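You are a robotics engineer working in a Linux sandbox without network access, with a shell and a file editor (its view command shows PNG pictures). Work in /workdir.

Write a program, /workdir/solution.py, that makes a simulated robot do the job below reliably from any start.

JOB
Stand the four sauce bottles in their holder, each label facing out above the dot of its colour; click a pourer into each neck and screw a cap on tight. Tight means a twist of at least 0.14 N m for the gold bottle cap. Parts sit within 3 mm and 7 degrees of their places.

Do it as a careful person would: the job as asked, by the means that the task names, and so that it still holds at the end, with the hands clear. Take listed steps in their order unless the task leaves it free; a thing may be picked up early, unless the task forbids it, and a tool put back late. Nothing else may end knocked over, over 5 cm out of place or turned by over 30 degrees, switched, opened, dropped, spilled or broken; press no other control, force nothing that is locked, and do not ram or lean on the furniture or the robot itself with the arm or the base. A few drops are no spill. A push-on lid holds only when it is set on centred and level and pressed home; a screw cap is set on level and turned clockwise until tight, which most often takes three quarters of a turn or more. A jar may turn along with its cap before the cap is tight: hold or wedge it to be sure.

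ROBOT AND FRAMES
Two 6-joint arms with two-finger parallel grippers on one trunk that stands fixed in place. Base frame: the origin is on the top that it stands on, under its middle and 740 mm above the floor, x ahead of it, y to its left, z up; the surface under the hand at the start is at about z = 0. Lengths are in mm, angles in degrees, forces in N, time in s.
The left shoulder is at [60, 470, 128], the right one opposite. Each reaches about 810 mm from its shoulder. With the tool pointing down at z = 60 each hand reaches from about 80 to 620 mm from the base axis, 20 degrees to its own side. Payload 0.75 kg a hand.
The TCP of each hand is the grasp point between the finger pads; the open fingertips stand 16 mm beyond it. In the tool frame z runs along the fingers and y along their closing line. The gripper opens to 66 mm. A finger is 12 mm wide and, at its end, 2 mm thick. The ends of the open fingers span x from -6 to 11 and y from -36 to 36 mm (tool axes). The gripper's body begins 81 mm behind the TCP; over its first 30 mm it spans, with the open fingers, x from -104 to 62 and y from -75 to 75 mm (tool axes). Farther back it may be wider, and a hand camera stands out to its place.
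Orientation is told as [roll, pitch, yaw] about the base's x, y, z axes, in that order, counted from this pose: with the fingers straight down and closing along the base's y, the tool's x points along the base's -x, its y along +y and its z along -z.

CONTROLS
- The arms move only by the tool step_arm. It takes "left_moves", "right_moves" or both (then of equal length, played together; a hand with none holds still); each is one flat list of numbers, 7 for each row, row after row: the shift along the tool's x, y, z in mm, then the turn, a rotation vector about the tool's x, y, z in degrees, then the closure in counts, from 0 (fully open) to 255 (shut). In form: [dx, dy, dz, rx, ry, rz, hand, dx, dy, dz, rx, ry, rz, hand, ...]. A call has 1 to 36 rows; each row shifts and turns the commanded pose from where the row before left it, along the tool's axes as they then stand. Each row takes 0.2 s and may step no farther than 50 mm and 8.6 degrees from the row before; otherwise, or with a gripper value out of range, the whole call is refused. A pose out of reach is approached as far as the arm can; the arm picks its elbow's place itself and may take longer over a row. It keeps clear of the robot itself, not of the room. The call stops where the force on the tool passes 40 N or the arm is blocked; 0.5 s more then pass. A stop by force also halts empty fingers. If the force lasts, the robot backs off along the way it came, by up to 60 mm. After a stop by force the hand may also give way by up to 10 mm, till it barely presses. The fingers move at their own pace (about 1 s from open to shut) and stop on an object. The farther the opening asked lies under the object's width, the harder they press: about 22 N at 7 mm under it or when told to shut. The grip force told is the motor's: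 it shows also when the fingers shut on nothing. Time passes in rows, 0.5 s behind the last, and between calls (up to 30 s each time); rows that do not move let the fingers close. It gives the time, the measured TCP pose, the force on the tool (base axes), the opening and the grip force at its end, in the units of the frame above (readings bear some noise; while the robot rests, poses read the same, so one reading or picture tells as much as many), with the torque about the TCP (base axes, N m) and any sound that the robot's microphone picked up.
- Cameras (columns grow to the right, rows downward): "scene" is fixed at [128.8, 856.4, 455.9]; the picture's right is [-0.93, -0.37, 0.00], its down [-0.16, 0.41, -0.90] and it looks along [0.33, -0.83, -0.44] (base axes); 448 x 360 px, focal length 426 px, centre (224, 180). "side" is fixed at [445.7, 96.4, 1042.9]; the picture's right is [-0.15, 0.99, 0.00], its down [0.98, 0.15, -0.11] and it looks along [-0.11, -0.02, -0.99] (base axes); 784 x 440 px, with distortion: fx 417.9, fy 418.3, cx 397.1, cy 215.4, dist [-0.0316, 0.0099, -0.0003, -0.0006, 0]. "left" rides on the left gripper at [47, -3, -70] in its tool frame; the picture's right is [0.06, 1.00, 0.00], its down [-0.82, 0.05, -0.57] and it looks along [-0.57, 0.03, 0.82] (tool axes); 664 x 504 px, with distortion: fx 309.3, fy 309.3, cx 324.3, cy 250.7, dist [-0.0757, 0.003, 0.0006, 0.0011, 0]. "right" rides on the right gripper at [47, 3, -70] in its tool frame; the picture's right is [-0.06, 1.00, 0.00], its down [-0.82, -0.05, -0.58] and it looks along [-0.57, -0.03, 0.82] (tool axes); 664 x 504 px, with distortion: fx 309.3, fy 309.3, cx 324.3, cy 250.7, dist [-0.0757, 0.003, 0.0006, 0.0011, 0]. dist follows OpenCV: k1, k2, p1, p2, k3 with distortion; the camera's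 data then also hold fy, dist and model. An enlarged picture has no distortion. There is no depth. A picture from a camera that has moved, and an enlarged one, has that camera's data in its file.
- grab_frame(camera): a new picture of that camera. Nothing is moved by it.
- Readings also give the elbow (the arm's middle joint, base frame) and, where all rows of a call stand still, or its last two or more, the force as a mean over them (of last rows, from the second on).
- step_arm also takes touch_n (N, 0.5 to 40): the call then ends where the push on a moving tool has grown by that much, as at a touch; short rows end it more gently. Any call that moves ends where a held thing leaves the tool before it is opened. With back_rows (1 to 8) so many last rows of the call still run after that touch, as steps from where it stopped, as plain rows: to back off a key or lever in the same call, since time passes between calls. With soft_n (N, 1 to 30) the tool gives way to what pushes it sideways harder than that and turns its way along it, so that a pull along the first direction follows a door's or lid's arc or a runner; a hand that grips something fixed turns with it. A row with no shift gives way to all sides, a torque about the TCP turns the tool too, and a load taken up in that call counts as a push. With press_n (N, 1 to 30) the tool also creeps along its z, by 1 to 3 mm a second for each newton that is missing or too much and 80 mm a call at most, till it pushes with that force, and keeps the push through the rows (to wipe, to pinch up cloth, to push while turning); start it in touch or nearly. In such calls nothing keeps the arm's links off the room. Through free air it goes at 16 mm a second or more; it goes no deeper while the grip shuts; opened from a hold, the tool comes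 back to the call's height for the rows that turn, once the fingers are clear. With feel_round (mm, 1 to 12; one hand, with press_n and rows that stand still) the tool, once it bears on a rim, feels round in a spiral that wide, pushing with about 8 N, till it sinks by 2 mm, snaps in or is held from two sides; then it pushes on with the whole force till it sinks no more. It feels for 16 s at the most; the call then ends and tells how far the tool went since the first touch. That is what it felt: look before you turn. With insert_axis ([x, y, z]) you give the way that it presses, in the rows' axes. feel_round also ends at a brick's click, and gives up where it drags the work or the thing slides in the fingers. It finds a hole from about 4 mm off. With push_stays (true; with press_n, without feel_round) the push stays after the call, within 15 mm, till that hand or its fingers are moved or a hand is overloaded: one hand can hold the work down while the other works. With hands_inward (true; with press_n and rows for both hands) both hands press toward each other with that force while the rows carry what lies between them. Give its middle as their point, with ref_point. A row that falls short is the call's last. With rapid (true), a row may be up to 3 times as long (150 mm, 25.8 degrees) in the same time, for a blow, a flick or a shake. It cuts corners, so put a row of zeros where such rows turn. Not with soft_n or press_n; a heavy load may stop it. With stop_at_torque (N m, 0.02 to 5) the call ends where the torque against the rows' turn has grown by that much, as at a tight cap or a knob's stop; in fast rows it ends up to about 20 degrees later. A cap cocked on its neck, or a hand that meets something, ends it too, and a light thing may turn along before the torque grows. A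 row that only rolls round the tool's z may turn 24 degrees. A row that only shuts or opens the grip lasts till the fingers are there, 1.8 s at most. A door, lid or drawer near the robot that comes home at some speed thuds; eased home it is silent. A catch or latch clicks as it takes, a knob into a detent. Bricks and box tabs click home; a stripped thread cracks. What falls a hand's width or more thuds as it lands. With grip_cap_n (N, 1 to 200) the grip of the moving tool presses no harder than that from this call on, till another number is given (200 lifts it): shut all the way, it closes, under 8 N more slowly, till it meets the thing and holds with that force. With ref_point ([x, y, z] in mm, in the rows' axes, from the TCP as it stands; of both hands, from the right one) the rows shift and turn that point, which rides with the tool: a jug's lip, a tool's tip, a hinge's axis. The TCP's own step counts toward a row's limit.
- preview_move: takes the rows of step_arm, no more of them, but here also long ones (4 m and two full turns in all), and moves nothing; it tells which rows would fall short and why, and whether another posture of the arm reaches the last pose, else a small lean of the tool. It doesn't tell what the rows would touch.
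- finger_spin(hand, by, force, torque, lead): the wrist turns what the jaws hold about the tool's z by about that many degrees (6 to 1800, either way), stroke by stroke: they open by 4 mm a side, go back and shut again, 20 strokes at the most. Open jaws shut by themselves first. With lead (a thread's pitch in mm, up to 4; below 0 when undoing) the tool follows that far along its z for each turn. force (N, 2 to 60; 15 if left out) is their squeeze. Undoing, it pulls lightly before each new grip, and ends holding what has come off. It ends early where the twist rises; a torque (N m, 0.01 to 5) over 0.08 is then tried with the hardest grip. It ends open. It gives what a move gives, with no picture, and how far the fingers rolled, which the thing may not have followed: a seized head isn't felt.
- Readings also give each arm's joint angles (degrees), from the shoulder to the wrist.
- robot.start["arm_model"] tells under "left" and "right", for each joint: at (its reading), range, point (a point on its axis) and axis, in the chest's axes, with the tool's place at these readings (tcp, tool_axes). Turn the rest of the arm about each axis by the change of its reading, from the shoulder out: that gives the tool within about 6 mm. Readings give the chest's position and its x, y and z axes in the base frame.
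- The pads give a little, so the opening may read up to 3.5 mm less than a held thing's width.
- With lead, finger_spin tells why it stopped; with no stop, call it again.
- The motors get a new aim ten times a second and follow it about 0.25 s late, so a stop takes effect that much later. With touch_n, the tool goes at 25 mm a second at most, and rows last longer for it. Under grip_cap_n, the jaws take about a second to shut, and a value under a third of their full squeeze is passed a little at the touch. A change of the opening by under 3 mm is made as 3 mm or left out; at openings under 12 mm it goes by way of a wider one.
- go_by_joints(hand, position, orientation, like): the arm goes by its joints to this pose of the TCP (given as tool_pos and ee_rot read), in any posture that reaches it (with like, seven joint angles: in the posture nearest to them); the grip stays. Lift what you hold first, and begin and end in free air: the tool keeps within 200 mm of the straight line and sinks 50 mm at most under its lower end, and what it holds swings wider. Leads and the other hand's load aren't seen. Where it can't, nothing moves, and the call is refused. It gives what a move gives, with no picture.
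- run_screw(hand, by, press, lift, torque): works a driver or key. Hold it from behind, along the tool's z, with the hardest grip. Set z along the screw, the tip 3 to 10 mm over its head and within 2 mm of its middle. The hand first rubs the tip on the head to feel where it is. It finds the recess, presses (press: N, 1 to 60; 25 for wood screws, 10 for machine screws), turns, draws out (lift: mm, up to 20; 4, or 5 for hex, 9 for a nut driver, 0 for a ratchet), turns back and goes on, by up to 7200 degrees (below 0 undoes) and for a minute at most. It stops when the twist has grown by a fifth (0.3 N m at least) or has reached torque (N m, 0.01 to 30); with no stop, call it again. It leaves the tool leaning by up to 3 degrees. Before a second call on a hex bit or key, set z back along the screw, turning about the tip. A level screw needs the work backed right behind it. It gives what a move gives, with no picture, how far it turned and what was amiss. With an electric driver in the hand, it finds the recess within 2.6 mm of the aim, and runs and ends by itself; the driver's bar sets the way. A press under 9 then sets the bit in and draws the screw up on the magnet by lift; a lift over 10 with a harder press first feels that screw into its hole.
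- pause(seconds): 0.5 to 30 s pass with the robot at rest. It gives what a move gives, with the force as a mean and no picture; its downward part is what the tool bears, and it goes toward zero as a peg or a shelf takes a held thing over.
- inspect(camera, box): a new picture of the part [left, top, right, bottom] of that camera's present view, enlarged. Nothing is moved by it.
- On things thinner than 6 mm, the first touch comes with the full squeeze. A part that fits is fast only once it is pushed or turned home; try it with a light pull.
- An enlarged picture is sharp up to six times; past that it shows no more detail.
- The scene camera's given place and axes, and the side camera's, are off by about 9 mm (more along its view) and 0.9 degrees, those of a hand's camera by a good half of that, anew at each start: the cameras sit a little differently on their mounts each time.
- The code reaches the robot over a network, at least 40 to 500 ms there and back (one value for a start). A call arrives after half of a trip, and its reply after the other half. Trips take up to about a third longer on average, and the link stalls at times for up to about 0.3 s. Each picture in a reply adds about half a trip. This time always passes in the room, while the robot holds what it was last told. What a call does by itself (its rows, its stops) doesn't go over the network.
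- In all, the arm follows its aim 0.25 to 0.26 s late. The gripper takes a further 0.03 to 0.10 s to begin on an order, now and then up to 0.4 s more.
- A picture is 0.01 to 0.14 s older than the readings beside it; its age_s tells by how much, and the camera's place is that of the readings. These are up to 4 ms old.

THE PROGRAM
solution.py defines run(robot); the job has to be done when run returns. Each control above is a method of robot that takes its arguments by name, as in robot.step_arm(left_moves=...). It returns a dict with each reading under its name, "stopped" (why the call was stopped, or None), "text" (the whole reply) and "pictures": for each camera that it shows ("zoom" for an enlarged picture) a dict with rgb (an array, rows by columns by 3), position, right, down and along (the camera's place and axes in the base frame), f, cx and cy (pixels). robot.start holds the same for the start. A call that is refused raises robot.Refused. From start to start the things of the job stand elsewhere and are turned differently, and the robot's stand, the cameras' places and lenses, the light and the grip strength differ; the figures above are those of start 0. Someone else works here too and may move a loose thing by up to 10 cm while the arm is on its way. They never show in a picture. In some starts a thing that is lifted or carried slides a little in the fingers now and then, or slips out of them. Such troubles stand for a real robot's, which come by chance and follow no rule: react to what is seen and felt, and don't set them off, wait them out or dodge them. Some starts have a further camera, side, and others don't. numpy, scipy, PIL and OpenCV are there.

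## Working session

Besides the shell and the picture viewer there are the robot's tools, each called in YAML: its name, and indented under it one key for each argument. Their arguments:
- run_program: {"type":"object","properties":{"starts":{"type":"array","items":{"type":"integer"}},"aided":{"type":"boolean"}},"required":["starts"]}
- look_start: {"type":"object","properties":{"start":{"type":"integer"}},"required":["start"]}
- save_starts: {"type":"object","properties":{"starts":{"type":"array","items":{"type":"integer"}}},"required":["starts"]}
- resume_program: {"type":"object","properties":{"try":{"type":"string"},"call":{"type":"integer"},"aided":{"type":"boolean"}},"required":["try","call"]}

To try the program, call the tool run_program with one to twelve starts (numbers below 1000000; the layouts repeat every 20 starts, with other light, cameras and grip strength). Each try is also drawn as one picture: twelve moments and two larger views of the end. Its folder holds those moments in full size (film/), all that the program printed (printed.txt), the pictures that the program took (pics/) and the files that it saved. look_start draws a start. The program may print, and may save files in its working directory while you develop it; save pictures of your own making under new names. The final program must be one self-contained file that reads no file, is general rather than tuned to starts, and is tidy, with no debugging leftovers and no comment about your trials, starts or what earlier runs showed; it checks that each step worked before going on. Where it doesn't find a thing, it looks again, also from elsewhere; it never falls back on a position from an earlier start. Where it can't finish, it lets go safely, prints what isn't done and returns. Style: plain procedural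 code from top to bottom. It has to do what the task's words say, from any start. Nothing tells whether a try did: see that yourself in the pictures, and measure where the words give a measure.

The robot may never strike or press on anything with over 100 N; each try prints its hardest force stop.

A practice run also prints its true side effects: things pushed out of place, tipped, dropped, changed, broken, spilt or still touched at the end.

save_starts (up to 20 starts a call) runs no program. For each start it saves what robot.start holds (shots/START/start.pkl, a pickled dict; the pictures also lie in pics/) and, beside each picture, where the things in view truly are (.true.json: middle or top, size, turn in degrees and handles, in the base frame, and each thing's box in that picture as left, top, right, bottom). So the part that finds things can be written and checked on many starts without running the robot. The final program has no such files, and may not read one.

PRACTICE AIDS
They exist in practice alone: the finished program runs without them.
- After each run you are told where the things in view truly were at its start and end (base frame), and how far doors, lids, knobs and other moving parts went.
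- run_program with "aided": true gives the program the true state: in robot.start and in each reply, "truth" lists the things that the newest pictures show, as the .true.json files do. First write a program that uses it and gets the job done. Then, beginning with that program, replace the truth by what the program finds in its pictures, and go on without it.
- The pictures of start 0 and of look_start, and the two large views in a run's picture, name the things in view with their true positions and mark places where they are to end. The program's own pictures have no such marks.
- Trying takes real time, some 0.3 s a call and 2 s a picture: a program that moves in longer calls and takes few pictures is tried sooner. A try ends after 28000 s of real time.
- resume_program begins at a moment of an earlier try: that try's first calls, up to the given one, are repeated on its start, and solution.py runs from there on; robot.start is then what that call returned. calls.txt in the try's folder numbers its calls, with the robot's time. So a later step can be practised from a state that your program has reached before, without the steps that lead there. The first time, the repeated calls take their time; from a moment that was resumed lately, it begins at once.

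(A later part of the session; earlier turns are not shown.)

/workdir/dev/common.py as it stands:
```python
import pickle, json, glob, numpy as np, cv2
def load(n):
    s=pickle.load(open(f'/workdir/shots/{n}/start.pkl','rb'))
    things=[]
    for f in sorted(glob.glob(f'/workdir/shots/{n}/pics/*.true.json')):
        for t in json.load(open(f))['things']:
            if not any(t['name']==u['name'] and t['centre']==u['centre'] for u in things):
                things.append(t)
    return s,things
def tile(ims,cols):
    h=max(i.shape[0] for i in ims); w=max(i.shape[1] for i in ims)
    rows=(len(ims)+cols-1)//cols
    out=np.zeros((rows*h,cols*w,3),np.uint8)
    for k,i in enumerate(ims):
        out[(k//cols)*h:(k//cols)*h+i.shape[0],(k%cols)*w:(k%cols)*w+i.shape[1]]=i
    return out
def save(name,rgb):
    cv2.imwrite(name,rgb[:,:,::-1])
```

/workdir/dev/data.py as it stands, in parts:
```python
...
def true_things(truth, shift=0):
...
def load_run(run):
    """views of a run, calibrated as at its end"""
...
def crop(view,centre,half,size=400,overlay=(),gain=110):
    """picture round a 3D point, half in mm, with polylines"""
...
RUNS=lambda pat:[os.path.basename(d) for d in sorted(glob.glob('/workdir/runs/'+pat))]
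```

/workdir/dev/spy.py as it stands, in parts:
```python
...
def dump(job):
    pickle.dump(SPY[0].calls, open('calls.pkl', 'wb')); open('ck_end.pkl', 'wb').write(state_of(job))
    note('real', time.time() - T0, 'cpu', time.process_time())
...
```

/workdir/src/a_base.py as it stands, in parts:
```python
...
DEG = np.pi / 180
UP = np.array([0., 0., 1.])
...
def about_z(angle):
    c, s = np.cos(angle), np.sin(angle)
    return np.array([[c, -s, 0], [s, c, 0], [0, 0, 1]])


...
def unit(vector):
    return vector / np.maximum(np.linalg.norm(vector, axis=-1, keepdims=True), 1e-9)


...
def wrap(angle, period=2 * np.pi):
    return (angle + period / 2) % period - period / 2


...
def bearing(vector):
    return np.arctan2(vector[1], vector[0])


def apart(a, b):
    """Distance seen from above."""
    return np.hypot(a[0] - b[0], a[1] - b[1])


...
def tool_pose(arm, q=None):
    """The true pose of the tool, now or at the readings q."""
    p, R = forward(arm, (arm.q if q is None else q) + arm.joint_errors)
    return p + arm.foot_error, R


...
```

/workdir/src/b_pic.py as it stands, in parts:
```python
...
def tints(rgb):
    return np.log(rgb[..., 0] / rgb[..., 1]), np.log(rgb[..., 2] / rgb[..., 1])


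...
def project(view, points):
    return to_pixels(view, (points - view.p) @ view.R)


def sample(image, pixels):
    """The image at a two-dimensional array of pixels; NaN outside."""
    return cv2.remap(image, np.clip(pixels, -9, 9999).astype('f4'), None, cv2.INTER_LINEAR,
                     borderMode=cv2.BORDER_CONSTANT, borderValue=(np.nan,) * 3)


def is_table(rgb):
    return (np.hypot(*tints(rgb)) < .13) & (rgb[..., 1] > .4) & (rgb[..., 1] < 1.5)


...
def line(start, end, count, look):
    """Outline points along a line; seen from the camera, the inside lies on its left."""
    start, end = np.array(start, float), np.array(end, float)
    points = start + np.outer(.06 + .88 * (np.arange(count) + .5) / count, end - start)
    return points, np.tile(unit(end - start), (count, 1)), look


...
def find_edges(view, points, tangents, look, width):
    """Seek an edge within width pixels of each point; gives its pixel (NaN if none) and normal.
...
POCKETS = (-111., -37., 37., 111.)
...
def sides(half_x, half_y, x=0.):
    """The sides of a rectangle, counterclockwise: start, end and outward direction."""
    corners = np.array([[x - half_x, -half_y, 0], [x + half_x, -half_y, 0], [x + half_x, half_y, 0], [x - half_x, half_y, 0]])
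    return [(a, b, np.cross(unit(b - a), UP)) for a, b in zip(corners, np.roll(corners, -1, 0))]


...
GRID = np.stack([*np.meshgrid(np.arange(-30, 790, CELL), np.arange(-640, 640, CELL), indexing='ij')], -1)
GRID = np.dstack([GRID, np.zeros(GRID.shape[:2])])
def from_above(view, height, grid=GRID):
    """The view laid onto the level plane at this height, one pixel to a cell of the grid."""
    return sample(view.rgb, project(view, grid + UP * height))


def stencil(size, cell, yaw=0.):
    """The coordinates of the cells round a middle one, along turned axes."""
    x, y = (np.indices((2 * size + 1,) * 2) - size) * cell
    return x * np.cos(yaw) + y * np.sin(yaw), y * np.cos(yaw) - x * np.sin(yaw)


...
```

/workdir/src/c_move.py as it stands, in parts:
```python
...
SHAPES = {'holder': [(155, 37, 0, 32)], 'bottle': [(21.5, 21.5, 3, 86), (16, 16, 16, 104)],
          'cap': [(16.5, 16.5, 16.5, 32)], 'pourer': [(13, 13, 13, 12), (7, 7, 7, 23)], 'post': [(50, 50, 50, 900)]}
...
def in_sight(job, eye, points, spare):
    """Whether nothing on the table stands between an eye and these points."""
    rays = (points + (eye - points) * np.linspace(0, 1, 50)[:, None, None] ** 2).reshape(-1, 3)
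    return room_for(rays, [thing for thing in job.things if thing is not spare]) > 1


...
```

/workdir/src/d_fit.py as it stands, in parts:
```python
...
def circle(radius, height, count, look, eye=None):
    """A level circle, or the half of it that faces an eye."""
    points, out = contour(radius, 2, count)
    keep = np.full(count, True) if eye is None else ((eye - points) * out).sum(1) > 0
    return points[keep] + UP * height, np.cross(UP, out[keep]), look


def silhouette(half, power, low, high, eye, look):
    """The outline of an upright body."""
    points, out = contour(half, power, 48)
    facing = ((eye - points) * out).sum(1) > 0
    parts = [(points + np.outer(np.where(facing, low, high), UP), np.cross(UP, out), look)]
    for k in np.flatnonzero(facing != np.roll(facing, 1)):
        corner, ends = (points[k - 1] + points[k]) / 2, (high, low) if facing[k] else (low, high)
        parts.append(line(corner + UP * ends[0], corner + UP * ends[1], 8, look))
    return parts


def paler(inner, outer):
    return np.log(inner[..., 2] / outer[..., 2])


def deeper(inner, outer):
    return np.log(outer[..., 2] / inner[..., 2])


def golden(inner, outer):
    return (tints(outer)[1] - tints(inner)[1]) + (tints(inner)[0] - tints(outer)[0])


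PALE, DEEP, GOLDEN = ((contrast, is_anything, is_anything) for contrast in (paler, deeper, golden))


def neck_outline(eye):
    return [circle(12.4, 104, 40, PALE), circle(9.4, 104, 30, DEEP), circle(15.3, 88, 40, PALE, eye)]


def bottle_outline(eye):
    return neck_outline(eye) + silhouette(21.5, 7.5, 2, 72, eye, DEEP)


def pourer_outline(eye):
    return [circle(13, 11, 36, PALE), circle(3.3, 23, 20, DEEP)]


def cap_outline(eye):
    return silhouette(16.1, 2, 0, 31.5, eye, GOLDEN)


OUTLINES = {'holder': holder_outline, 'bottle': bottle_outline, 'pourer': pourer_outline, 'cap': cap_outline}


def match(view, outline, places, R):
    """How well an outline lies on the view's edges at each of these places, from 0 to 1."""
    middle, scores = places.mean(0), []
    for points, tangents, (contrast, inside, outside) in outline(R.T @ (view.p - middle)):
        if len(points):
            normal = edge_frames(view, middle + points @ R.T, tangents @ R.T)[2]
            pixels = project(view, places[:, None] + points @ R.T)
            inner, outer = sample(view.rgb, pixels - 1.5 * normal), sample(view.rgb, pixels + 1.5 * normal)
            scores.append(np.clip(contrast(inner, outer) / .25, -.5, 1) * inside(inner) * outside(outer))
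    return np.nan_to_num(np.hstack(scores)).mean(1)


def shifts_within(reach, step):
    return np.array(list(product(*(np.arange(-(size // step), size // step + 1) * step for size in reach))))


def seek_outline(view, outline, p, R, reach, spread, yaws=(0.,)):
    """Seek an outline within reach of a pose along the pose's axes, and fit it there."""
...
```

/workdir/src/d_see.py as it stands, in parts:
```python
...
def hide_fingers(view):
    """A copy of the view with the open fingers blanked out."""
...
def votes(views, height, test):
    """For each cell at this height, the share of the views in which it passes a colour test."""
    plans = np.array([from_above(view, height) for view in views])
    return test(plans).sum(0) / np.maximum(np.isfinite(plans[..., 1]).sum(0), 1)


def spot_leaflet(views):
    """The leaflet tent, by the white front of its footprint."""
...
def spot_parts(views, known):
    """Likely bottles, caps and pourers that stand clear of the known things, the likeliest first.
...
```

View /workdir/view/a.png

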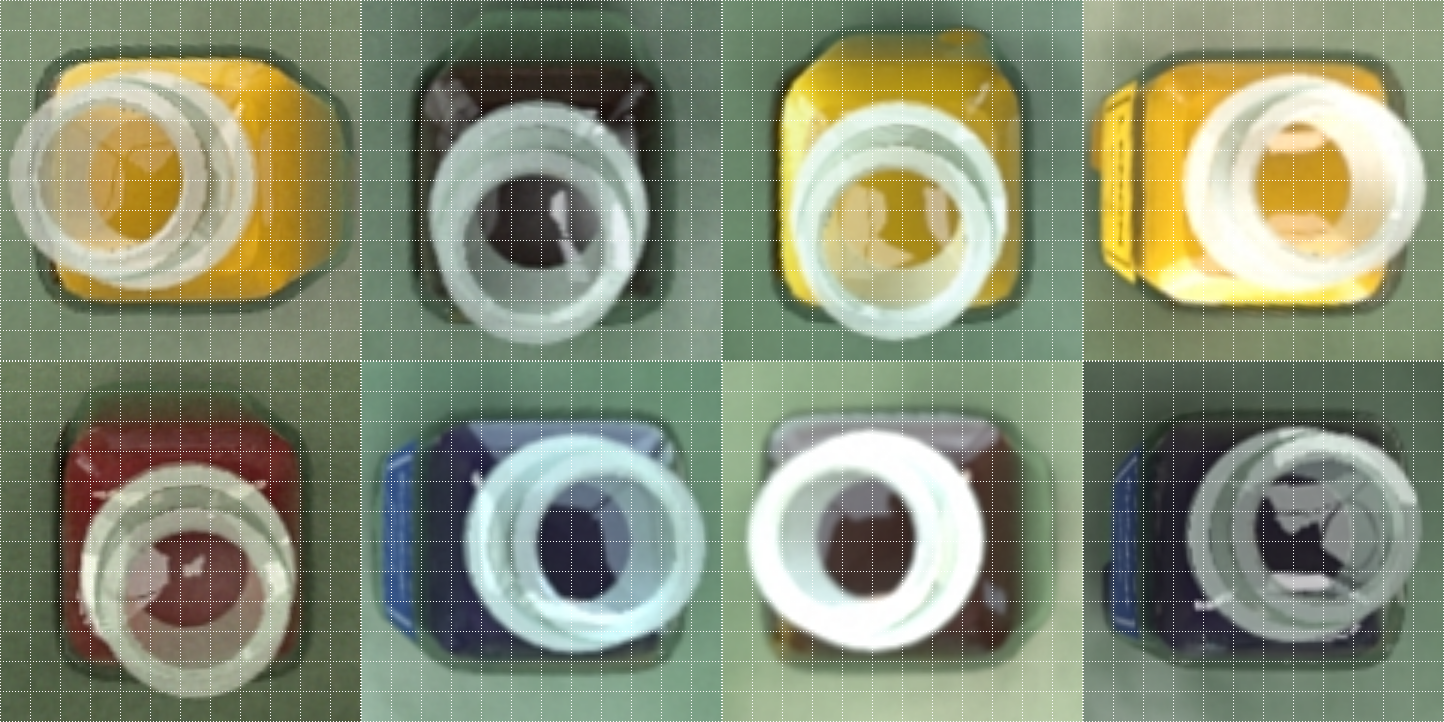

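```bash
cd /workdir; cat > /tmp/p6.py <<'E'
exec(open('/workdir/dev/data.py').read())
import warnings,time,pickle; warnings.simplefilter('ignore')
def yaw_hist(view,p):
    x,y=stencil(64,.5); grid=np.dstack([x,y,0*x])+p+UP*72
    plan=cv2.GaussianBlur(np.log(sample(view.rgb,project(view,grid))),(0,0),1.2)
    gx,gy=np.gradient(plan,axis=(0,1))
    eye=view.p-p
    keep=np.hypot(x,y)<30
    for h,r in ((88,16.5),(96,15),(104,14)):
        s=(eye[2]-72)/(eye[2]-h); c=eye[:2]*(1-s)
        keep&=np.hypot(x-c[0],y-c[1])>r*s
    ang=np.arctan2(gy,gx); w=np.nan_to_num(np.minimum(np.hypot(gx,gy),.08))*keep[...,None]
    radial=np.arctan2(y-eye[1],x-eye[0])[...,None]
    w=w*(abs(np.cos(ang-radial))>.12)
    ang=np.nan_to_num(ang)
    yaws=np.arange(-45,45,.5)*DEG
    hist=np.bincount(((ang/DEG+45.25)*2).astype(int).ravel()%180 if 0 else (np.floor((ang/DEG+45.25)*2).astype(int)%180).ravel(),(w**2).ravel(),180)
    sc=np.cos(4*(yaws[:,None]-yaws))
    sc=np.exp((sc-1)*20)@hist
    return yaws[sc.argmax()],sc.max()/np.median(sc)
def body(eye):
    parts=[]
    for a,b,out in sides(21.2,21.2):
        t=unit(b-a); z=2 if (eye-a)@out>0 else 72
        pts,tg,look=line(a+t*5+UP*z,b-t*5+UP*z,14,DEEP)
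        keep=np.ones(14,bool)
        for h,r in ((88,16.5),(104,13.5)):
            keep&=np.linalg.norm((pts+(eye-pts)*(h-z)/(eye[2]-z))[:,:2],axis=1)>r
        parts.append((pts[keep],tg[keep],look))
    return parts
D=[]
for run in RUNS('01[34]_*'):
    job,V=load_run(run)
    for v in V:
        for t in v.truth:
            if t.kind!='bottle': continue
            d=v.p-t.p; slope=np.hypot(*d[:2])/(d[2]-72)
            px=project(v,np.array([t.p,t.p+UP*104]))
            if (px<20).any() or (px>np.array(v.rgb.shape[1::-1])-20).any() or slope>1.3: continue
            h=hide_fingers(v)
            f=seek_outline(h,neck_outline,t.p,np.eye(3),(10,10,0),[3,3,0,0,0,0])
            if not f or f.score<.4: continue
            y,q=yaw_hist(h,f.p)
            g=seek_outline(h,body,f.p,np.eye(3),(0,0,0),[.7,.7,1,0,0,.1],np.arange(-45,45,2)*DEG)
            D.append((v.zoom,np.linalg.norm(d),slope,f.score,wrap(y-t.yaw,np.pi/2)/DEG,q,wrap(bearing(g.R[:,0])-t.yaw,np.pi/2)/DEG if g else 45,g.score if g else 0))
D=np.array(D); pickle.dump(D,open('/tmp/D.pkl','wb'))
for name,m in (('zoom',D[:,0]==1),('near',(D[:,0]==0)&(D[:,1]<260)),('mid',(D[:,0]==0)&(D[:,1]>260)&(D[:,1]<380)),('far',(D[:,0]==0)&(D[:,1]>380))):
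    print(name,m.sum(),'hist',np.percentile(abs(D[m,4]),[50,80,90,100]),'model',np.percentile(abs(D[m,6]),[50,80,90,100]))
print(D[(D[:,0]==0)&(D[:,1]<260)])
E
python3 /tmp/p6.py
```

```text
zoom 54 hist [0.75 1.5  2.5  7.  ] model [ 6.39 17.9  21.23 36.42]
near 24 hist [0.5 1.  1.  1.5] model [ 1.04 12.14 18.01 32.04]
mid 23 hist [ 1.   2.   2.8 33. ] model [14.63 22.62 26.28 38.22]
far 109 hist [ 1.5  4.   7.5 27.5] model [15.82 27.11 34.81 44.85]
[[  0.   253.51   0.29   0.91  -1.     4.14  -0.09   0.62]
 [  0.   193.55   0.46   0.88   1.     5.37  12.46   0.45]
 [  0.   233.79   0.23   0.83   0.     6.36  -0.48   0.88]
 [  0.   181.41   0.33   0.83   0.5    7.26  -0.74   0.77]
 [  0.   231.55   0.28   0.83   1.     7.52  -0.3    0.91]
 [  0.   177.5    0.43   0.65   1.     8.76  10.     0.37]
 [  0.   241.8    0.28   0.83  -1.5    4.78  -0.42   0.5 ]
 [  0.   189.1    0.39   0.62  -0.5    5.14  18.32   0.3 ]
 [  0.   231.24   0.24   0.85  -0.5    5.69   0.35   0.91]
 [  0.   178.6    0.37   0.76  -1.     6.75   0.65   0.67]
 [  0.   218.76   1.16   0.52   0.     4.93  11.93   0.45]
 [  0.   243.31   0.26   0.66  -1.     7.79  -0.27   0.89]
 [  0.   189.85   0.4    0.49  -1.     9.86   3.38   0.54]
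 [  0.   236.24   0.28   0.92   0.     4.31   0.04   0.8 ]
 [  0.   183.83   0.42   0.87   1.     4.71   0.55   0.8 ]
 [  0.   247.89   0.19   0.87  -0.5    5.44   0.82   0.57]
 [  0.   242.48   0.27   0.82   1.     5.68   1.25   0.75]
 [  0.   190.74   0.41   0.66   0.     6.88  -7.59   0.36]
 [  0.   221.6    1.04   0.76  -0.5    3.26 -22.72   0.56]
 [  0.   237.54   0.22   0.58   0.5    4.94  10.18   0.37]
 [  0.   181.55   0.36   0.55   0.5    5.71  17.28   0.26]
 [  0.   239.41   0.25   0.83   0.     4.69  -0.17   0.81]
 [  0.   183.21   0.37   0.85   1.5    5.63   5.69   0.45]
 [  0.   225.86   0.97   0.69   0.     2.36  32.04   0.53]]
```

View /workdir/view/b.png

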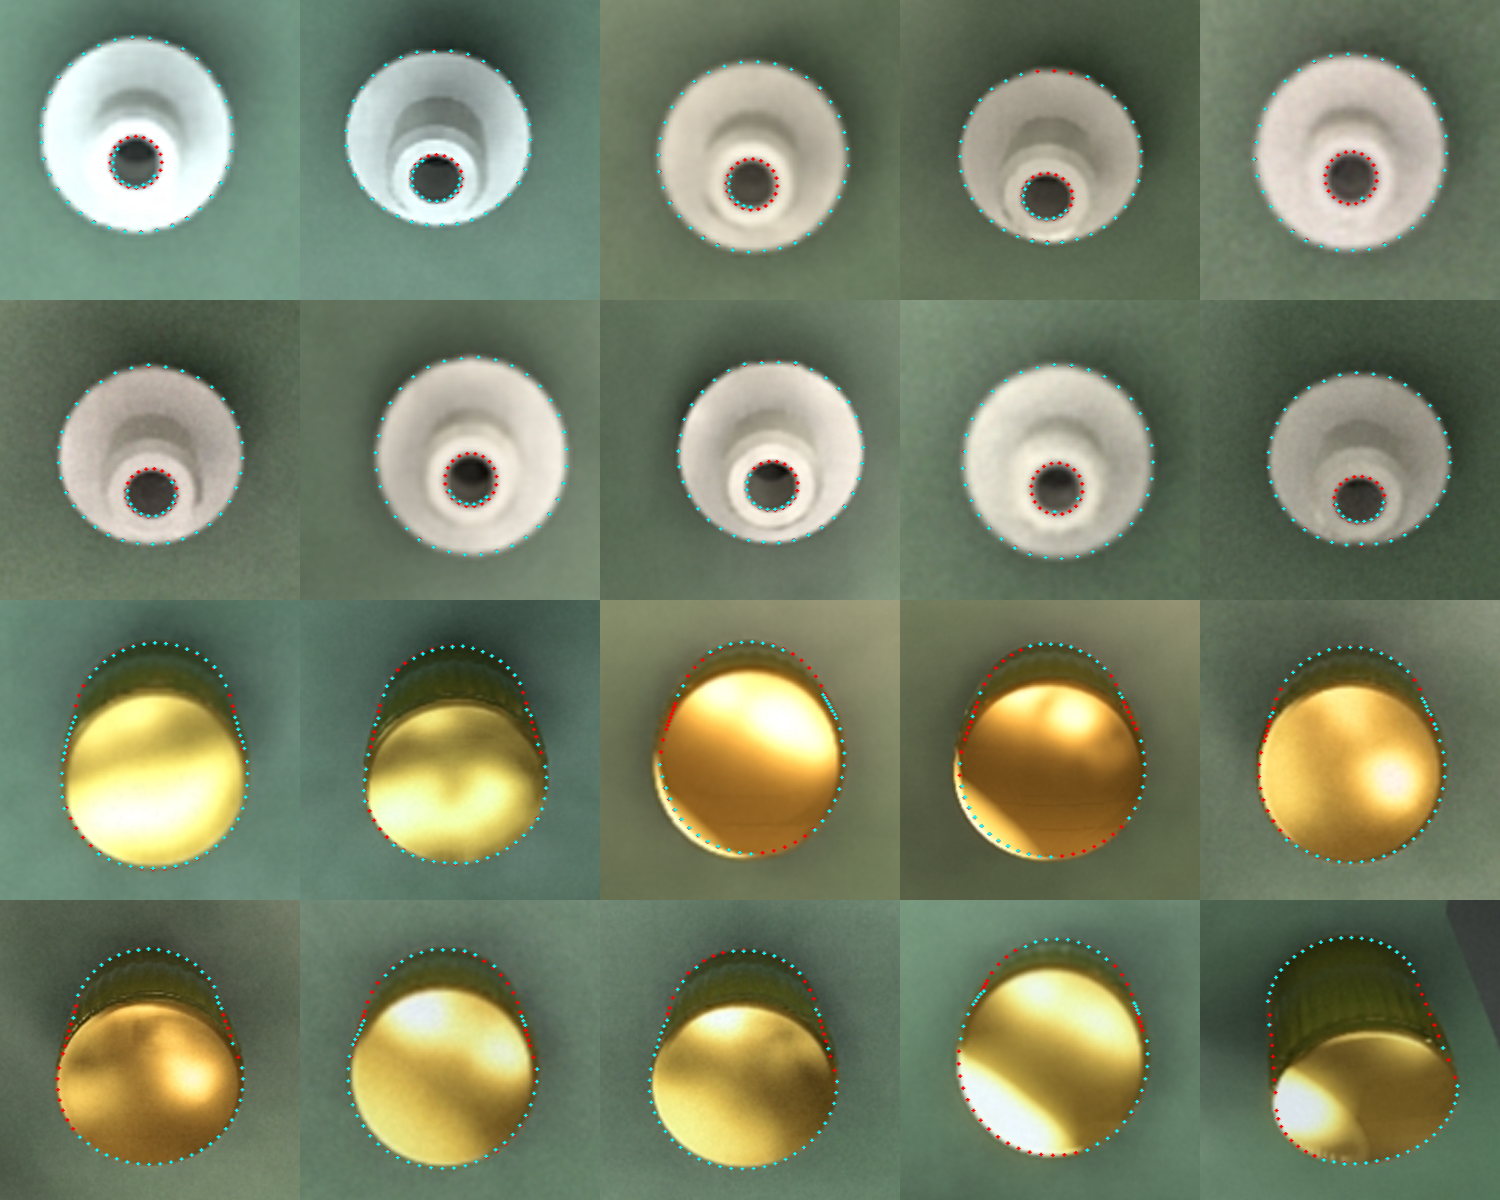

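```bash
cd /workdir; cat > /tmp/p7.py <<'E'
exec(open('/workdir/dev/data.py').read())
from common import load
for n in range(20):
    s,T=load(n); T=true_things(T); h=[t for t in T if t.kind=='holder'][0]; l=[t for t in T if t.kind=='leaflet']
    print(n,h.p,round(h.yaw/DEG),'dots face',round(wrap(h.yaw-np.pi/2)/DEG),'leaflet',l and (l[0].p,round(l[0].yaw/DEG)),[sum(t.kind==k for t in T) for k in ('bottle','pourer','cap')],list(s['pictures']))
E
python3 /tmp/p7.py
```

```text
0 [279. 167.   0.] 5 dots face -85 leaflet (array([554.13,   0.02,   0.  ]), -3) [4, 4, 4] ['scene', 'right', 'left', 'side']
1 [424.  87.   0.] 119 dots face 29 leaflet (array([549., 122.,   0.]), 0) [4, 4, 4] ['scene', 'right', 'left', 'side']
2 [171. 112.   0.] -1 dots face -91 leaflet (array([512.01, -36.32,   0.  ]), -1) [4, 4, 4] ['scene', 'right', 'left', 'side']
3 [266. -60.   0.] 91 dots face 1 leaflet [] [4, 4, 4] ['scene', 'right', 'left', 'side']
4 [261.   9.   0.] 128 dots face 38 leaflet (array([506.06,  18.35,   0.  ]), -2) [4, 4, 4] ['scene', 'right', 'left', 'side']
5 [334. 142.   0.] -91 dots face 179 leaflet (array([519.01, 119.68,   0.  ]), -1) [4, 4, 4] ['scene', 'right', 'left', 'side']
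6 [ 245. -190.    0.] 3 dots face -87 leaflet (array([488.53,  24.03,   0.  ]), -6) [4, 4, 4] ['scene', 'right', 'left', 'side']
7 [ 285. -143.    0.] -179 dots face 91 leaflet [] [4, 4, 4] ['scene', 'right', 'left', 'side']
8 [375. -82.   0.] 90 dots face 0 leaflet (array([ 508.06, -116.65,    0.  ]), -2) [4, 4, 4] ['scene', 'right', 'left', 'side']
9 [363.  92.   0.] -178 dots face 92 leaflet (array([556.01,  70.68,   0.  ]), -1) [4, 4, 4] ['scene', 'right', 'left', 'side']
10 [251. 210.   0.] 166 dots face 76 leaflet (array([570.,   7.,   0.]), 0) [4, 4, 4] ['scene', 'right', 'left', 'side']
11 [294. -69.   0.] 170 dots face 80 leaflet (array([498.23, -55.7 ,   0.  ]), 4) [4, 4, 4] ['scene', 'right', 'left', 'side']
12 [387.  -9.   0.] 96 dots face 6 leaflet (array([ 497.06, -101.65,    0.  ]), -2) [4, 4, 4] ['scene', 'right', 'left', 'side']
13 [273.   7.   0.] 19 dots face -71 leaflet (array([522., 153.,   0.]), 0) [4, 4, 4] ['scene', 'right', 'left', 'side']
14 [230. 187.   0.] 3 dots face -87 leaflet (array([459.01,  64.32,   0.  ]), 1) [4, 4, 4] ['scene', 'right', 'left', 'side']
15 [427. -33.   0.] -87 dots face -177 leaflet (array([549.01,  13.68,   0.  ]), -1) [4, 4, 4] ['scene', 'right', 'left', 'side']
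16 [222. -17.   0.] -4 dots face -94 leaflet (array([441.06, -10.35,   0.  ]), 2) [4, 4, 4] ['scene', 'right', 'left', 'side']
17 [389.  32.   0.] 146 dots face 56 leaflet (array([562.01, 119.68,   0.  ]), -1) [4, 4, 4] ['scene', 'right', 'left', 'side']
18 [361. 199.   0.] -84 dots face -174 leaflet (array([560.,  21.,   0.]), 0) [4, 4, 4] ['scene', 'right', 'left', 'side']
19 [375. 169.   0.] 92 dots face 2 leaflet (array([544.23, 144.7 ,   0.  ]), -4) [4, 4, 4] ['scene', 'right', 'left', 'side']
```

```bash
cd /workdir; python3 - <<'E'
s=open('src/d_fit.py').read()
a=s.index('def silhouette'); b=s.index('def match')
s=s[:a]+'''def paler(inner, outer):
    return inner[..., 2] - outer[..., 2]


def deeper(inner, outer):
    return outer[..., 2] - inner[..., 2]


def yellower(inner, outer):
    return tints(outer)[1] - tints(inner)[1]


def shinier(inner, outer):
    return np.maximum(inner[..., 0] - outer[..., 0], yellower(inner, outer) / 2)


PALE, DEEP, YELLOW, SHINY = ((contrast, is_anything, is_anything) for contrast in (paler, deeper, yellower, shinier))


def neck_outline(eye):
    return [circle(12.4, 104, 40, PALE), circle(9.4, 104, 30, DEEP), circle(15.3, 88, 40, PALE, eye)]


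def pourer_outline(eye):
    return [circle(13, 11, 36, PALE), circle(3.2, 23, 20, DEEP)]


def cap_outline(eye):
    return [circle(15.5, 32, 48, SHINY), circle(16.1, 0, 40, YELLOW, eye)]


OUTLINES = {'holder': holder_outline, 'bottle': neck_outline, 'pourer': pourer_outline, 'cap': cap_outline}


'''+s[b:]
open('src/d_fit.py','w').write(s)
E
cat > /tmp/p8.py <<'E'
exec(open('/workdir/dev/data.py').read())
import warnings,time; warnings.simplefilter('ignore')
# radial/height residuals per circle
res={}
ims=[]
for run in RUNS('01[34]_*'):
    job,V=load_run(run); N=[v for v in V if not v.zoom][-6:]
    for kind,vs in zip(('bottle','pourer','cap'),(N[:2],N[2:4],N[4:])):
        fs=[]
        for v in vs:
            p,R=tool_pose(v.arm,v.q)
            t=min([t for t in v.truth if t.kind==kind],key=lambda t:apart(t.p,p))
            f=seek_outline(v,OUTLINES[kind],t.p,np.eye(3),(14,14,0),[3,3,3,0,0,0]); fs.append(f)
            if kind=='cap': ims.append(crop(v,t.p+UP*16,28,300,[(f.p+np.vstack([a for a,_,_ in cap_outline(v.p-f.p)]),(255,0,0)),(f.pixels,(0,255,255))]))
        print(kind,run[4:].ljust(8),fs[0].p-t.p,fs[1].p-t.p,'%.2f %.2f  %.2f %.2f'%(fs[0].share,fs[1].share,fs[0].score,fs[1].score))
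        # joint fit of both views: each circle alone, radius and height free, given common xy
        C=[OUTLINES[kind](v.p-f.p) for v,f in zip(vs,fs)]
        E=[[ (a,)+find_edges(v,f.p+a,tg,lk,2) for a,tg,lk in c] for v,f,c in zip(vs,fs,C)]
        def miss(x):
            out=[]
            for v,e in zip(vs,E):
                for k,(a,px,nm) in enumerate(e):
                    r=np.hypot(*a[0,:2]); w=np.r_[x[:2],0]+a*[1+x[2+2*k]/r,1+x[2+2*k]/r,1]+UP*x[3+2*k]
                    out.append(np.nan_to_num(((project(v,w)-px)*nm).sum(1)))
            return np.concatenate(out+[x[2:]*.05])
        x=least_squares(miss,np.r_[fs[0].p[:2],np.zeros(2*len(C[0]))],loss='cauchy',f_scale=.5).x
        res.setdefault(kind,[]).append(x[2:])
for k,v in res.items(): print(k,np.median(v,0),np.std(v,0))
save('view/b.png',tile(ims,5))
E
python3 /tmp/p8.py | sort
```

```text
bottle [ 0.38  0.38 -0.01 -0.3   0.9   1.85] [0.18 1.65 0.2  1.59 0.22 3.18]
bottle start0   [-0.92  0.89  3.85] [-1.03  0.89  2.01] 0.79 0.59  0.98 0.96
bottle start1   [-2.12 -0.19  2.35] [-1.61  0.   -0.44] 0.69 0.52  0.98 0.88
bottle start12  [ 0.34 -0.93  5.57] [ 1.42 -0.34  0.9 ] 0.74 0.54  0.93 0.78
bottle start15  [ 1.63 -2.86  4.51] [ 1.67 -1.64  1.27] 0.71 0.56  0.91 0.80
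bottle start16  [-1.91  0.17  4.4 ] [-1.81  0.33  2.4 ] 0.67 0.64  0.92 0.87
bottle start17  [-1.77 -0.6   6.26] [-2.43 -0.63  3.59] 0.54 0.53  0.74 0.71
bottle start2   [-5.16  8.56  2.55] [-5.36  8.54  1.22] 0.72 0.62  0.94 0.85
bottle start5   [-1.56  0.53  5.24] [-0.92 -0.56  0.56] 0.71 0.56  0.86 0.81
bottle start7   [-1.85  0.46  3.39] [-1.88  1.19  2.48] 0.33 0.47  0.73 0.80
bottle start9   [ 2.18 -0.36  3.19] [ 2.15 -0.51  1.7 ] 0.74 0.64  0.86 0.82
cap [0.21 0.69 0.12 0.09] [ 2.11 19.77  2.29 23.02]
cap start0   [0.56 0.61 1.08] [ 0.85  0.7  -0.08] 0.92 0.83  0.98 0.98
cap start1   [-0.69 -1.03  2.85] [-0.61 -0.89  1.65] 0.79 0.71  0.96 0.92
cap start12  [ 0.34 -0.1   1.1 ] [0.84 0.11 0.3 ] 0.86 0.75  0.95 0.93
cap start15  [ 0.95 -1.1   2.33] [ 1.   -0.82  1.39] 0.89 0.67  0.96 0.94
cap start16  [-29.61 -45.22   2.61] [-0.63  0.59 -0.17] 0.84 0.61  0.93 0.79
cap start17  [-2.38 -0.39  5.32] [-1.94  0.05  2.9 ] 0.80 0.67  0.94 0.90
cap start2   [5.45 1.41 5.12] [4.94 1.64 3.46] 0.83 0.70  0.92 0.83
cap start5   [ 0.42 -0.22  2.58] [-0.04  0.1   1.71] 0.79 0.65  0.94 0.82
cap start7   [0.07 1.24 1.81] [-0.11  1.18  0.72] 0.84 0.70  0.92 0.86
cap start9   [-1.96 -2.23  2.24] [-2.05 -1.9   1.87] 0.81 0.67  0.95 0.95
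pourer [-0.17  1.27  0.03  1.3 ] [0.18 2.07 0.06 1.92]
pourer start0   [-2.64 -0.8   0.47] [-2.38 -0.75  0.55] 1.00 0.96  1.00 1.00
pourer start1   [ 1.16 -0.64 -0.7 ] [ 1.08 -1.02 -0.45] 1.00 0.98  1.00 1.00
pourer start12  [ 0.45 -0.64 -0.94] [ 0.72 -1.   -0.21] 1.00 0.98  1.00 1.00
pourer start15  [-3.16  0.47 -1.91] [-3.11  0.17 -1.61] 1.00 0.98  1.00 1.00
pourer start16  [ 1.95 -1.09 -0.76] [ 2.23 -1.1  -0.65] 1.00 0.96  1.00 1.00
pourer start17  [ 1.09  1.13 -0.6 ] [ 0.83  1.22 -0.33] 1.00 0.88  1.00 1.00
pourer start2   [-2.86  5.44 -1.83] [-2.88  5.44 -1.31] 1.00 0.80  1.00 1.00
pourer start5   [ 0.15 -1.2  -1.2 ] [ 0.03 -1.65  0.17] 1.00 1.00  1.00 1.00
pourer start7   [-0.92  1.01 -2.23] [-1.28  0.82 -1.48] 1.00 0.98  1.00 1.00
pourer start9   [ 1.9  -0.72 -1.94] [ 1.95 -1.13 -1.28] 1.00 0.89  1.00 1.00
```

View /workdir/view/b.png

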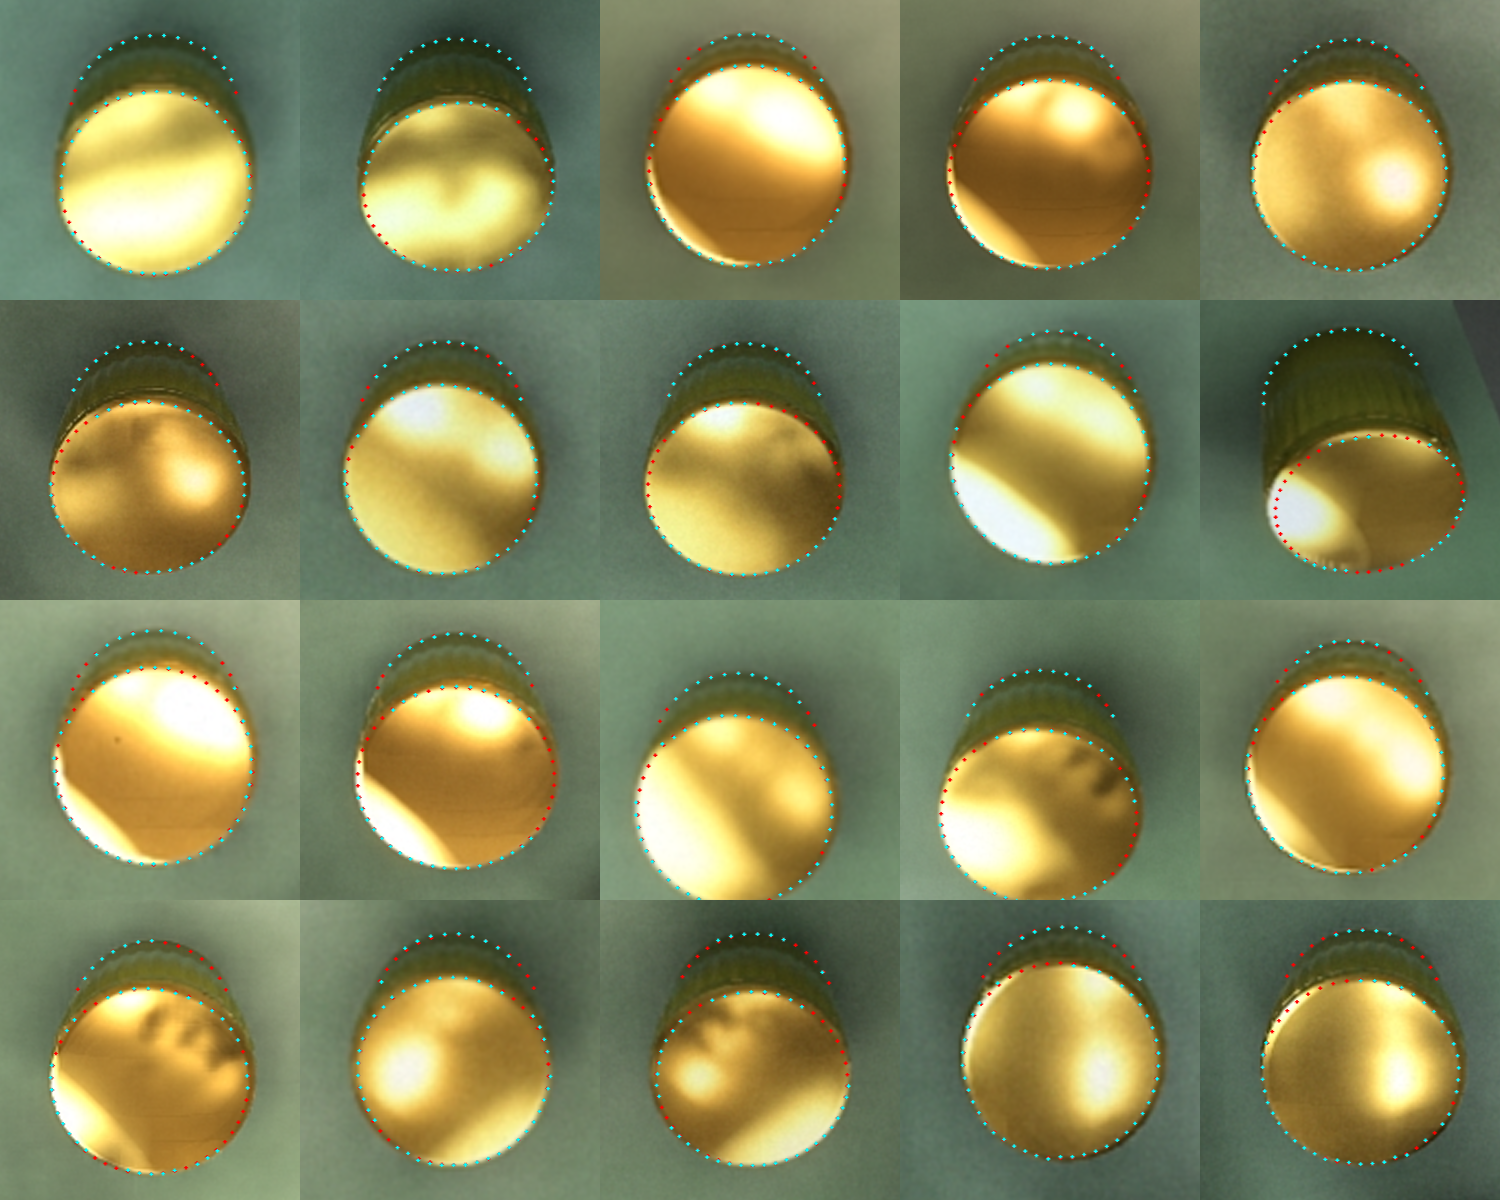

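```bash
cd /workdir; python3 - <<'E'
s=open('src/d_fit.py').read()
s=s.replace("circle(12.4, 104, 40, PALE), circle(9.4, 104, 30, DEEP), circle(15.3, 88, 40, PALE, eye)","circle(12.7, 104, 40, PALE), circle(9.4, 104, 30, DEEP), circle(16, 89.5, 40, PALE, eye)")
s=s.replace("circle(13, 11, 36, PALE)","circle(12.9, 11, 36, PALE)").replace("circle(15.5, 32, 48, SHINY), circle(16.1,","circle(15.7, 32, 48, SHINY), circle(16.2,")
open('src/d_fit.py','w').write(s)
E
cat > /tmp/p9.py <<'E'
exec(open('/workdir/dev/data.py').read())
import time,warnings; warnings.simplefilter('ignore')
for run in RUNS('01[34]_*'):
    job,V=load_run(run); S=[v for v in V if v.n<=48 and not v.zoom][:20]
    T=[]
    for v in S:
        for t in v.truth:
            if not any(o.kind==t.kind and apart(o.p,t.p)<10 for o in T): T.append(t)
    H=[hide_fingers(v) for v in S[:12]]
    L=spot_leaflet(H)
    F=spot_parts(H,[job.holder,job.things[0]]+L)
    floor=votes(H,0,is_table); best=np.max([is_table(from_above(v,0)) for v in H],0)
    for kind in ('bottle','cap','pourer'):
        s=''
        for f in [f for f in F if f.kind==kind][:7]:
            r=np.linalg.norm(GRID-f.p,axis=2); m=(r>36)&(r<60)
            vs=sorted([v for v in H if np.isfinite(sample(v.rgb,project(v,f.p[None,None]+UP*SHAPES[kind][-1][3]))).all()],key=lambda v:apart(v.p,f.p))[:3]
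            sc=[match(v,OUTLINES[kind],f.p+shifts_within((14,14,0),1.5),np.eye(3)).max() for v in vs]
            d=min(apart(f.p,t.p) for t in T if t.kind==kind)
            s+=(' T' if d<15 else ' F')+'%.2f/%.2f/%.2f'%(f.score,floor[m].mean(),max(sc+[0]))
        print(kind.ljust(6),run[4:].ljust(7),s)
E
python3 /tmp/p9.py | sort
```

```text
bottle start0   T1.00/0.86/0.97 T1.00/0.83/0.96 T0.94/0.84/0.94 T0.89/0.58/0.90 F0.81/0.88/0.02 F0.73/0.73/0.00 F0.73/0.73/0.00
bottle start1   T1.00/0.90/0.69 T1.00/0.85/0.98 T0.98/0.88/0.95 T0.95/0.85/0.87 F0.89/0.95/0.00 F0.86/0.72/0.01 F0.74/0.75/0.02
bottle start12  T1.00/0.87/0.56 T0.98/0.86/0.87 T0.92/0.85/0.91 F0.72/0.73/0.00 F0.71/0.65/0.00 T0.71/0.86/0.95 F0.68/0.93/0.00
bottle start15  T1.00/0.84/0.88 T0.94/0.85/0.87 T0.91/0.89/0.86 F0.83/0.87/0.03 F0.75/0.00/0.00 F0.73/0.72/0.00 F0.73/0.72/0.00
bottle start16  T1.00/0.85/0.92 T1.00/0.87/0.96 T0.97/0.87/0.88 T0.84/0.87/0.98 F0.74/0.00/0.00 F0.72/0.72/0.00 F0.61/0.00/0.00
bottle start17  T1.00/0.84/0.83 T1.00/0.79/0.95 T0.98/0.83/0.84 T0.98/0.79/0.96 F0.81/0.89/0.03 F0.76/0.00/0.00 F0.73/0.73/0.00
bottle start2   T1.00/0.79/1.00 T0.99/0.73/0.85 T0.95/0.95/0.87 T0.94/0.85/1.00 F0.65/0.89/0.00 F0.63/0.86/0.00 F0.63/0.60/0.05
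bottle start5   T1.00/0.85/0.87 T1.00/0.59/0.88 T0.95/0.88/0.94 F0.87/0.95/0.00 T0.86/0.89/0.96 F0.76/0.03/0.00 F0.73/0.73/0.00
bottle start7   T1.00/0.80/0.87 T0.97/0.84/0.79 T0.92/0.80/0.80 T0.89/0.92/0.37 F0.85/0.93/0.02 F0.73/0.74/0.00 F0.73/0.00/0.00
bottle start9   T1.00/0.83/0.95 T0.98/0.79/0.91 T0.86/0.80/0.99 F0.84/0.92/0.01 F0.73/0.73/0.00 F0.72/0.70/0.00 F0.72/0.00/0.00
cap    start0   T0.83/0.99/1.00 T0.75/0.99/1.00 T0.69/0.86/1.00 T0.62/0.87/1.00
cap    start1   T0.67/0.97/1.00 T0.58/0.99/0.99 T0.53/0.99/1.00 T0.49/0.98/0.96
cap    start12  T0.65/0.96/1.00 T0.61/0.96/1.00 T0.56/1.00/1.00 T0.43/0.97/0.99
cap    start15  T0.81/0.55/0.99 T0.76/0.95/1.00 T0.63/0.99/1.00 T0.55/0.97/1.00
cap    start16  T0.64/0.97/1.00 T0.63/0.93/1.00 T0.60/0.98/0.97 T0.53/1.00/0.95
cap    start17  T0.72/0.80/0.99 T0.71/0.88/0.96 T0.67/0.84/0.96 T0.44/1.00/0.99
cap    start2   T0.59/0.97/1.00 T0.55/0.98/1.00 T0.53/0.97/0.99 T0.45/0.97/1.00
cap    start5   T0.69/0.95/1.00 T0.51/0.97/0.99 T0.50/0.96/1.00 T0.43/0.99/0.99
cap    start7   T0.51/0.99/0.99 T0.50/0.90/0.96 T0.49/0.97/0.98 T0.42/0.97/0.93
cap    start9   T0.72/0.96/1.00 T0.62/0.93/1.00 T0.62/0.85/1.00 T0.55/0.97/1.00
pourer start0   T0.98/0.96/1.00 T0.93/1.00/1.00 T0.89/0.90/1.00 T0.85/0.99/1.00 F0.28/0.14/0.59
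pourer start1   T0.95/0.98/1.00 T0.94/0.95/1.00 T0.92/0.98/1.00 F0.82/0.29/0.48 T0.61/0.82/1.00 F0.42/0.04/0.43 F0.29/0.00/0.60
pourer start12  T0.94/1.00/1.00 T0.93/1.00/1.00 T0.92/0.99/1.00 T0.91/0.93/1.00
pourer start15  T0.94/0.96/0.96 T0.92/0.92/1.00 T0.92/0.98/1.00 T0.90/1.00/1.00 F0.32/0.47/0.31
pourer start16  T0.98/1.00/1.00 T0.98/1.00/1.00 T0.96/1.00/1.00 T0.95/0.94/1.00
pourer start17  T0.95/1.00/1.00 T0.94/1.00/1.00 T0.92/0.93/1.00 T0.91/1.00/1.00
pourer start2   T0.91/1.00/1.00 T0.90/0.99/1.00 T0.89/0.99/1.00 T0.84/0.98/1.00
pourer start5   T0.93/0.98/1.00 T0.90/0.92/1.00 T0.88/0.96/1.00 T0.83/0.75/1.00
pourer start7   T0.95/1.00/1.00 T0.94/1.00/1.00 T0.94/0.96/1.00 T0.91/0.99/1.00
pourer start9   T0.89/0.92/1.00 T0.85/0.97/1.00 T0.83/0.99/1.00 T0.82/1.00/1.00 F0.26/0.72/0.32 F0.26/0.47/0.33
```

```bash
cd /workdir; cat > /tmp/p10.py <<'E'
exec(open('/workdir/dev/data.py').read())
import time,warnings; warnings.simplefilter('ignore')
from plot import panel,sheet
def colour_at(views,p):
    pts=p+np.array([[0,0,h] for h in (35,45,55,65)])
    vs=[v for v in views if .5<apart(v.p,p)/(v.p[2]-50)<3]
    px=np.vstack([sample(v.rgb,project(v,pts)[None])[0] for v in vs])
    return np.nanmedian(np.log(px),0),np.isfinite(px[:,0]).sum()//4
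B={};Dd={}
for run in RUNS('01[34]_*'):
    job,V=load_run(run); S=[hide_fingers(v) for v in V if v.n<=48 and not v.zoom][:20]
    T=[]
    for v in S:
        for t in v.truth:
            if not any(o.kind==t.kind and apart(o.p,t.p)<10 for o in T): T.append(t)
    for t in T:
        if t.kind=='bottle':
            c,n=colour_at(S[:12],t.p); B.setdefault(t.name,[]).append(np.r_[c[0]-c[1],c[2]-c[1],c[1],n])
    h=job.holder; s=''
    for side in (-1,1):
        for k,x in enumerate(POCKETS):
            R=about_z(h.yaw); dot=h.p+R@[x,37*side,16]; out=R@[0,side,0]
            def worth(v):
                d=v.p-dot; 
                return np.isfinite(sample(v.rgb,project(v,dot[None,None]))).all()*(d@out)/(d@d)*v.f[0]*in_sight(job,v.p,dot[None],h)
            v=max(S,key=worth); w=worth(v)
            pts=dot+np.array([[dx,0,dz] for dx in (-3,0,3,-20,-17,17,20) for dz in (-2,0,2)])@R.T
            c=np.log(sample(v.rgb,project(v,pts)[None])[0]); c=np.nanmedian(c[:9],0)-np.nanmedian(c[9:],0)
            Dd.setdefault((side,k),[]).append(np.r_[c[0]-c[1],c[2]-c[1],c[1],w])
for k,v in B.items(): print(k); print(np.array(v).T)
for k,v in Dd.items(): print(k); print(np.array(v).T)
E
python3 /tmp/p10.py
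```

```text
chocolate sauce bottle
[[ 0.36  0.45  0.39  0.36  0.35  0.36  0.16  0.37  0.3   0.36]
 [-0.09 -0.01 -0.05  0.03  0.    0.01 -0.05 -0.02 -0.    0.04]
 [-1.06 -1.24 -1.28 -1.19 -1.01 -0.96 -1.25 -1.11 -1.23 -0.96]
 [ 4.    2.    1.    2.    2.    6.    1.    3.    1.    5.  ]]
raspberry sauce bottle
[[ 0.9    nan  0.94  0.77  0.96  0.99  1.12  0.81  1.05  0.96]
 [ 0.16   nan  0.08  0.13  0.11  0.19  0.21  0.23  0.24  0.14]
 [-1.1    nan -1.29 -0.96 -1.03 -1.06 -1.06 -0.79 -1.18 -1.16]
 [ 3.    0.    1.    3.    2.    2.    4.    1.    3.    3.  ]]
lemon sauce bottle
[[ 0.39  0.37  0.32  0.36  0.33  0.35  0.34  0.38  0.32  0.29]
 [-1.2  -1.26 -1.17 -1.21 -1.23 -1.1  -1.14 -1.22 -1.19 -1.1 ]
 [-0.05 -0.03  0.02 -0.15  0.07  0.04 -0.11 -0.03  0.09  0.08]
 [ 5.    2.    1.    1.    2.    3.    5.    3.    3.    3.  ]]
blueberry sauce bottle
[[-0.    0.24  0.19  0.1   0.05  0.26  0.2   0.22  0.21  0.23]
 [ 0.4   0.35  0.44  0.3   0.39  0.37  0.29  0.28  0.38  0.3 ]
 [-0.91 -1.1  -1.07 -0.77 -0.13 -1.16 -0.94 -1.11 -1.12 -1.05]
 [ 5.    3.    3.    2.    2.    3.    4.    2.    1.    5.  ]]
(-1, 0)
[[ 0.07 -0.02 -0.01  0.07  0.04  0.01  0.09  0.    0.05  0.06]
 [ 0.19  0.14  0.09  0.14  0.2   0.07  0.19  0.16  0.22  0.2 ]
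 [-0.48 -0.27 -0.23 -0.5  -0.42 -0.37 -0.47 -0.4  -0.38 -0.44]
 [ 0.49  0.28  0.16  0.36  0.4   0.21  0.4   0.32  0.51  0.41]]
(-1, 1)
[[ 0.93  0.57  0.39  0.79  0.75  0.64  0.9   0.58  0.77  0.82]
 [ 0.52  0.29  0.21  0.4   0.42  0.34  0.52  0.3   0.4   0.46]
 [-0.75 -0.42 -0.25 -0.66 -0.57 -0.48 -0.7  -0.5  -0.59 -0.65]
 [ 0.52  0.34  0.2   0.45  0.42  0.35  0.51  0.28  0.51  0.36]]
(-1, 2)
[[-0.06 -0.03 -0.04 -0.05 -0.1  -0.03 -0.09 -0.05 -0.05 -0.06]
 [-0.97 -0.64 -0.41 -0.88 -0.99 -0.6  -0.96 -0.67 -0.78 -0.91]
 [ 0.38  0.29  0.26  0.38  0.48  0.33  0.39  0.33  0.33  0.36]
 [ 0.57  0.38  0.25  0.47  0.39  0.32  0.49  0.29  0.48  0.37]]
(-1, 3)
[[-0.67 -0.39 -0.27 -0.56 -0.62 -0.59 -0.58 -0.44 -0.5  -0.5 ]
 [ 1.03  0.79  0.65  0.88  0.99  0.93  0.98  0.86  0.91  0.86]
 [-0.46 -0.39 -0.37 -0.39 -0.41 -0.4  -0.43 -0.44 -0.41 -0.38]
 [ 0.55  0.36  0.27  0.42  0.41  0.33  0.42  0.29  0.45  0.39]]
(1, 0)
[[ 0.01  0.    0.01  0.    0.01  0.01 -0.02  0.01  0.01 -0.01]
 [ 0.02  0.01 -0.   -0.01 -0.01 -0.   -0.05  0.   -0.01 -0.02]
 [ 0.01 -0.02 -0.   -0.01 -0.02  0.04 -0.01 -0.   -0.05  0.01]
 [ 0.4   0.38  0.36  0.03  0.51  0.42  0.44  0.24  0.33  0.42]]
(1, 1)
[[-0.01  0.   -0.    0.01 -0.01 -0.    0.    0.01  0.    0.01]
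 [-0.02 -0.   -0.01 -0.   -0.   -0.01  0.   -0.01 -0.    0.03]
 [ 0.    0.04 -0.01 -0.02  0.02  0.03  0.01  0.01  0.    0.02]
 [ 0.4   0.45  0.36  0.03  0.52  0.49  0.48  0.23  0.35  0.48]]
(1, 2)
[[ 0.    0.    0.    0.    0.02  0.    0.02  0.   -0.    0.01]
 [-0.   -0.   -0.01  0.01  0.01  0.01 -0.01 -0.    0.   -0.02]
 [-0.02 -0.01 -0.02 -0.   -0.02 -0.01 -0.02  0.02 -0.    0.  ]
 [ 0.35  0.5   0.35  0.02  0.45  0.49  0.45  0.19  0.41  0.45]]
(1, 3)
[[ 0.01  0.01 -0.    0.01  0.01  0.01  0.02 -0.01  0.01  0.  ]
 [ 0.01 -0.   -0.01 -0.01 -0.02 -0.01 -0.01  0.   -0.01 -0.01]
 [ 0.   -0.   -0.   -0.06 -0.05 -0.01 -0.01 -0.   -0.02 -0.01]
 [ 0.28  0.35  0.33  0.01  0.41  0.43  0.37  0.19  0.43  0.45]]
```

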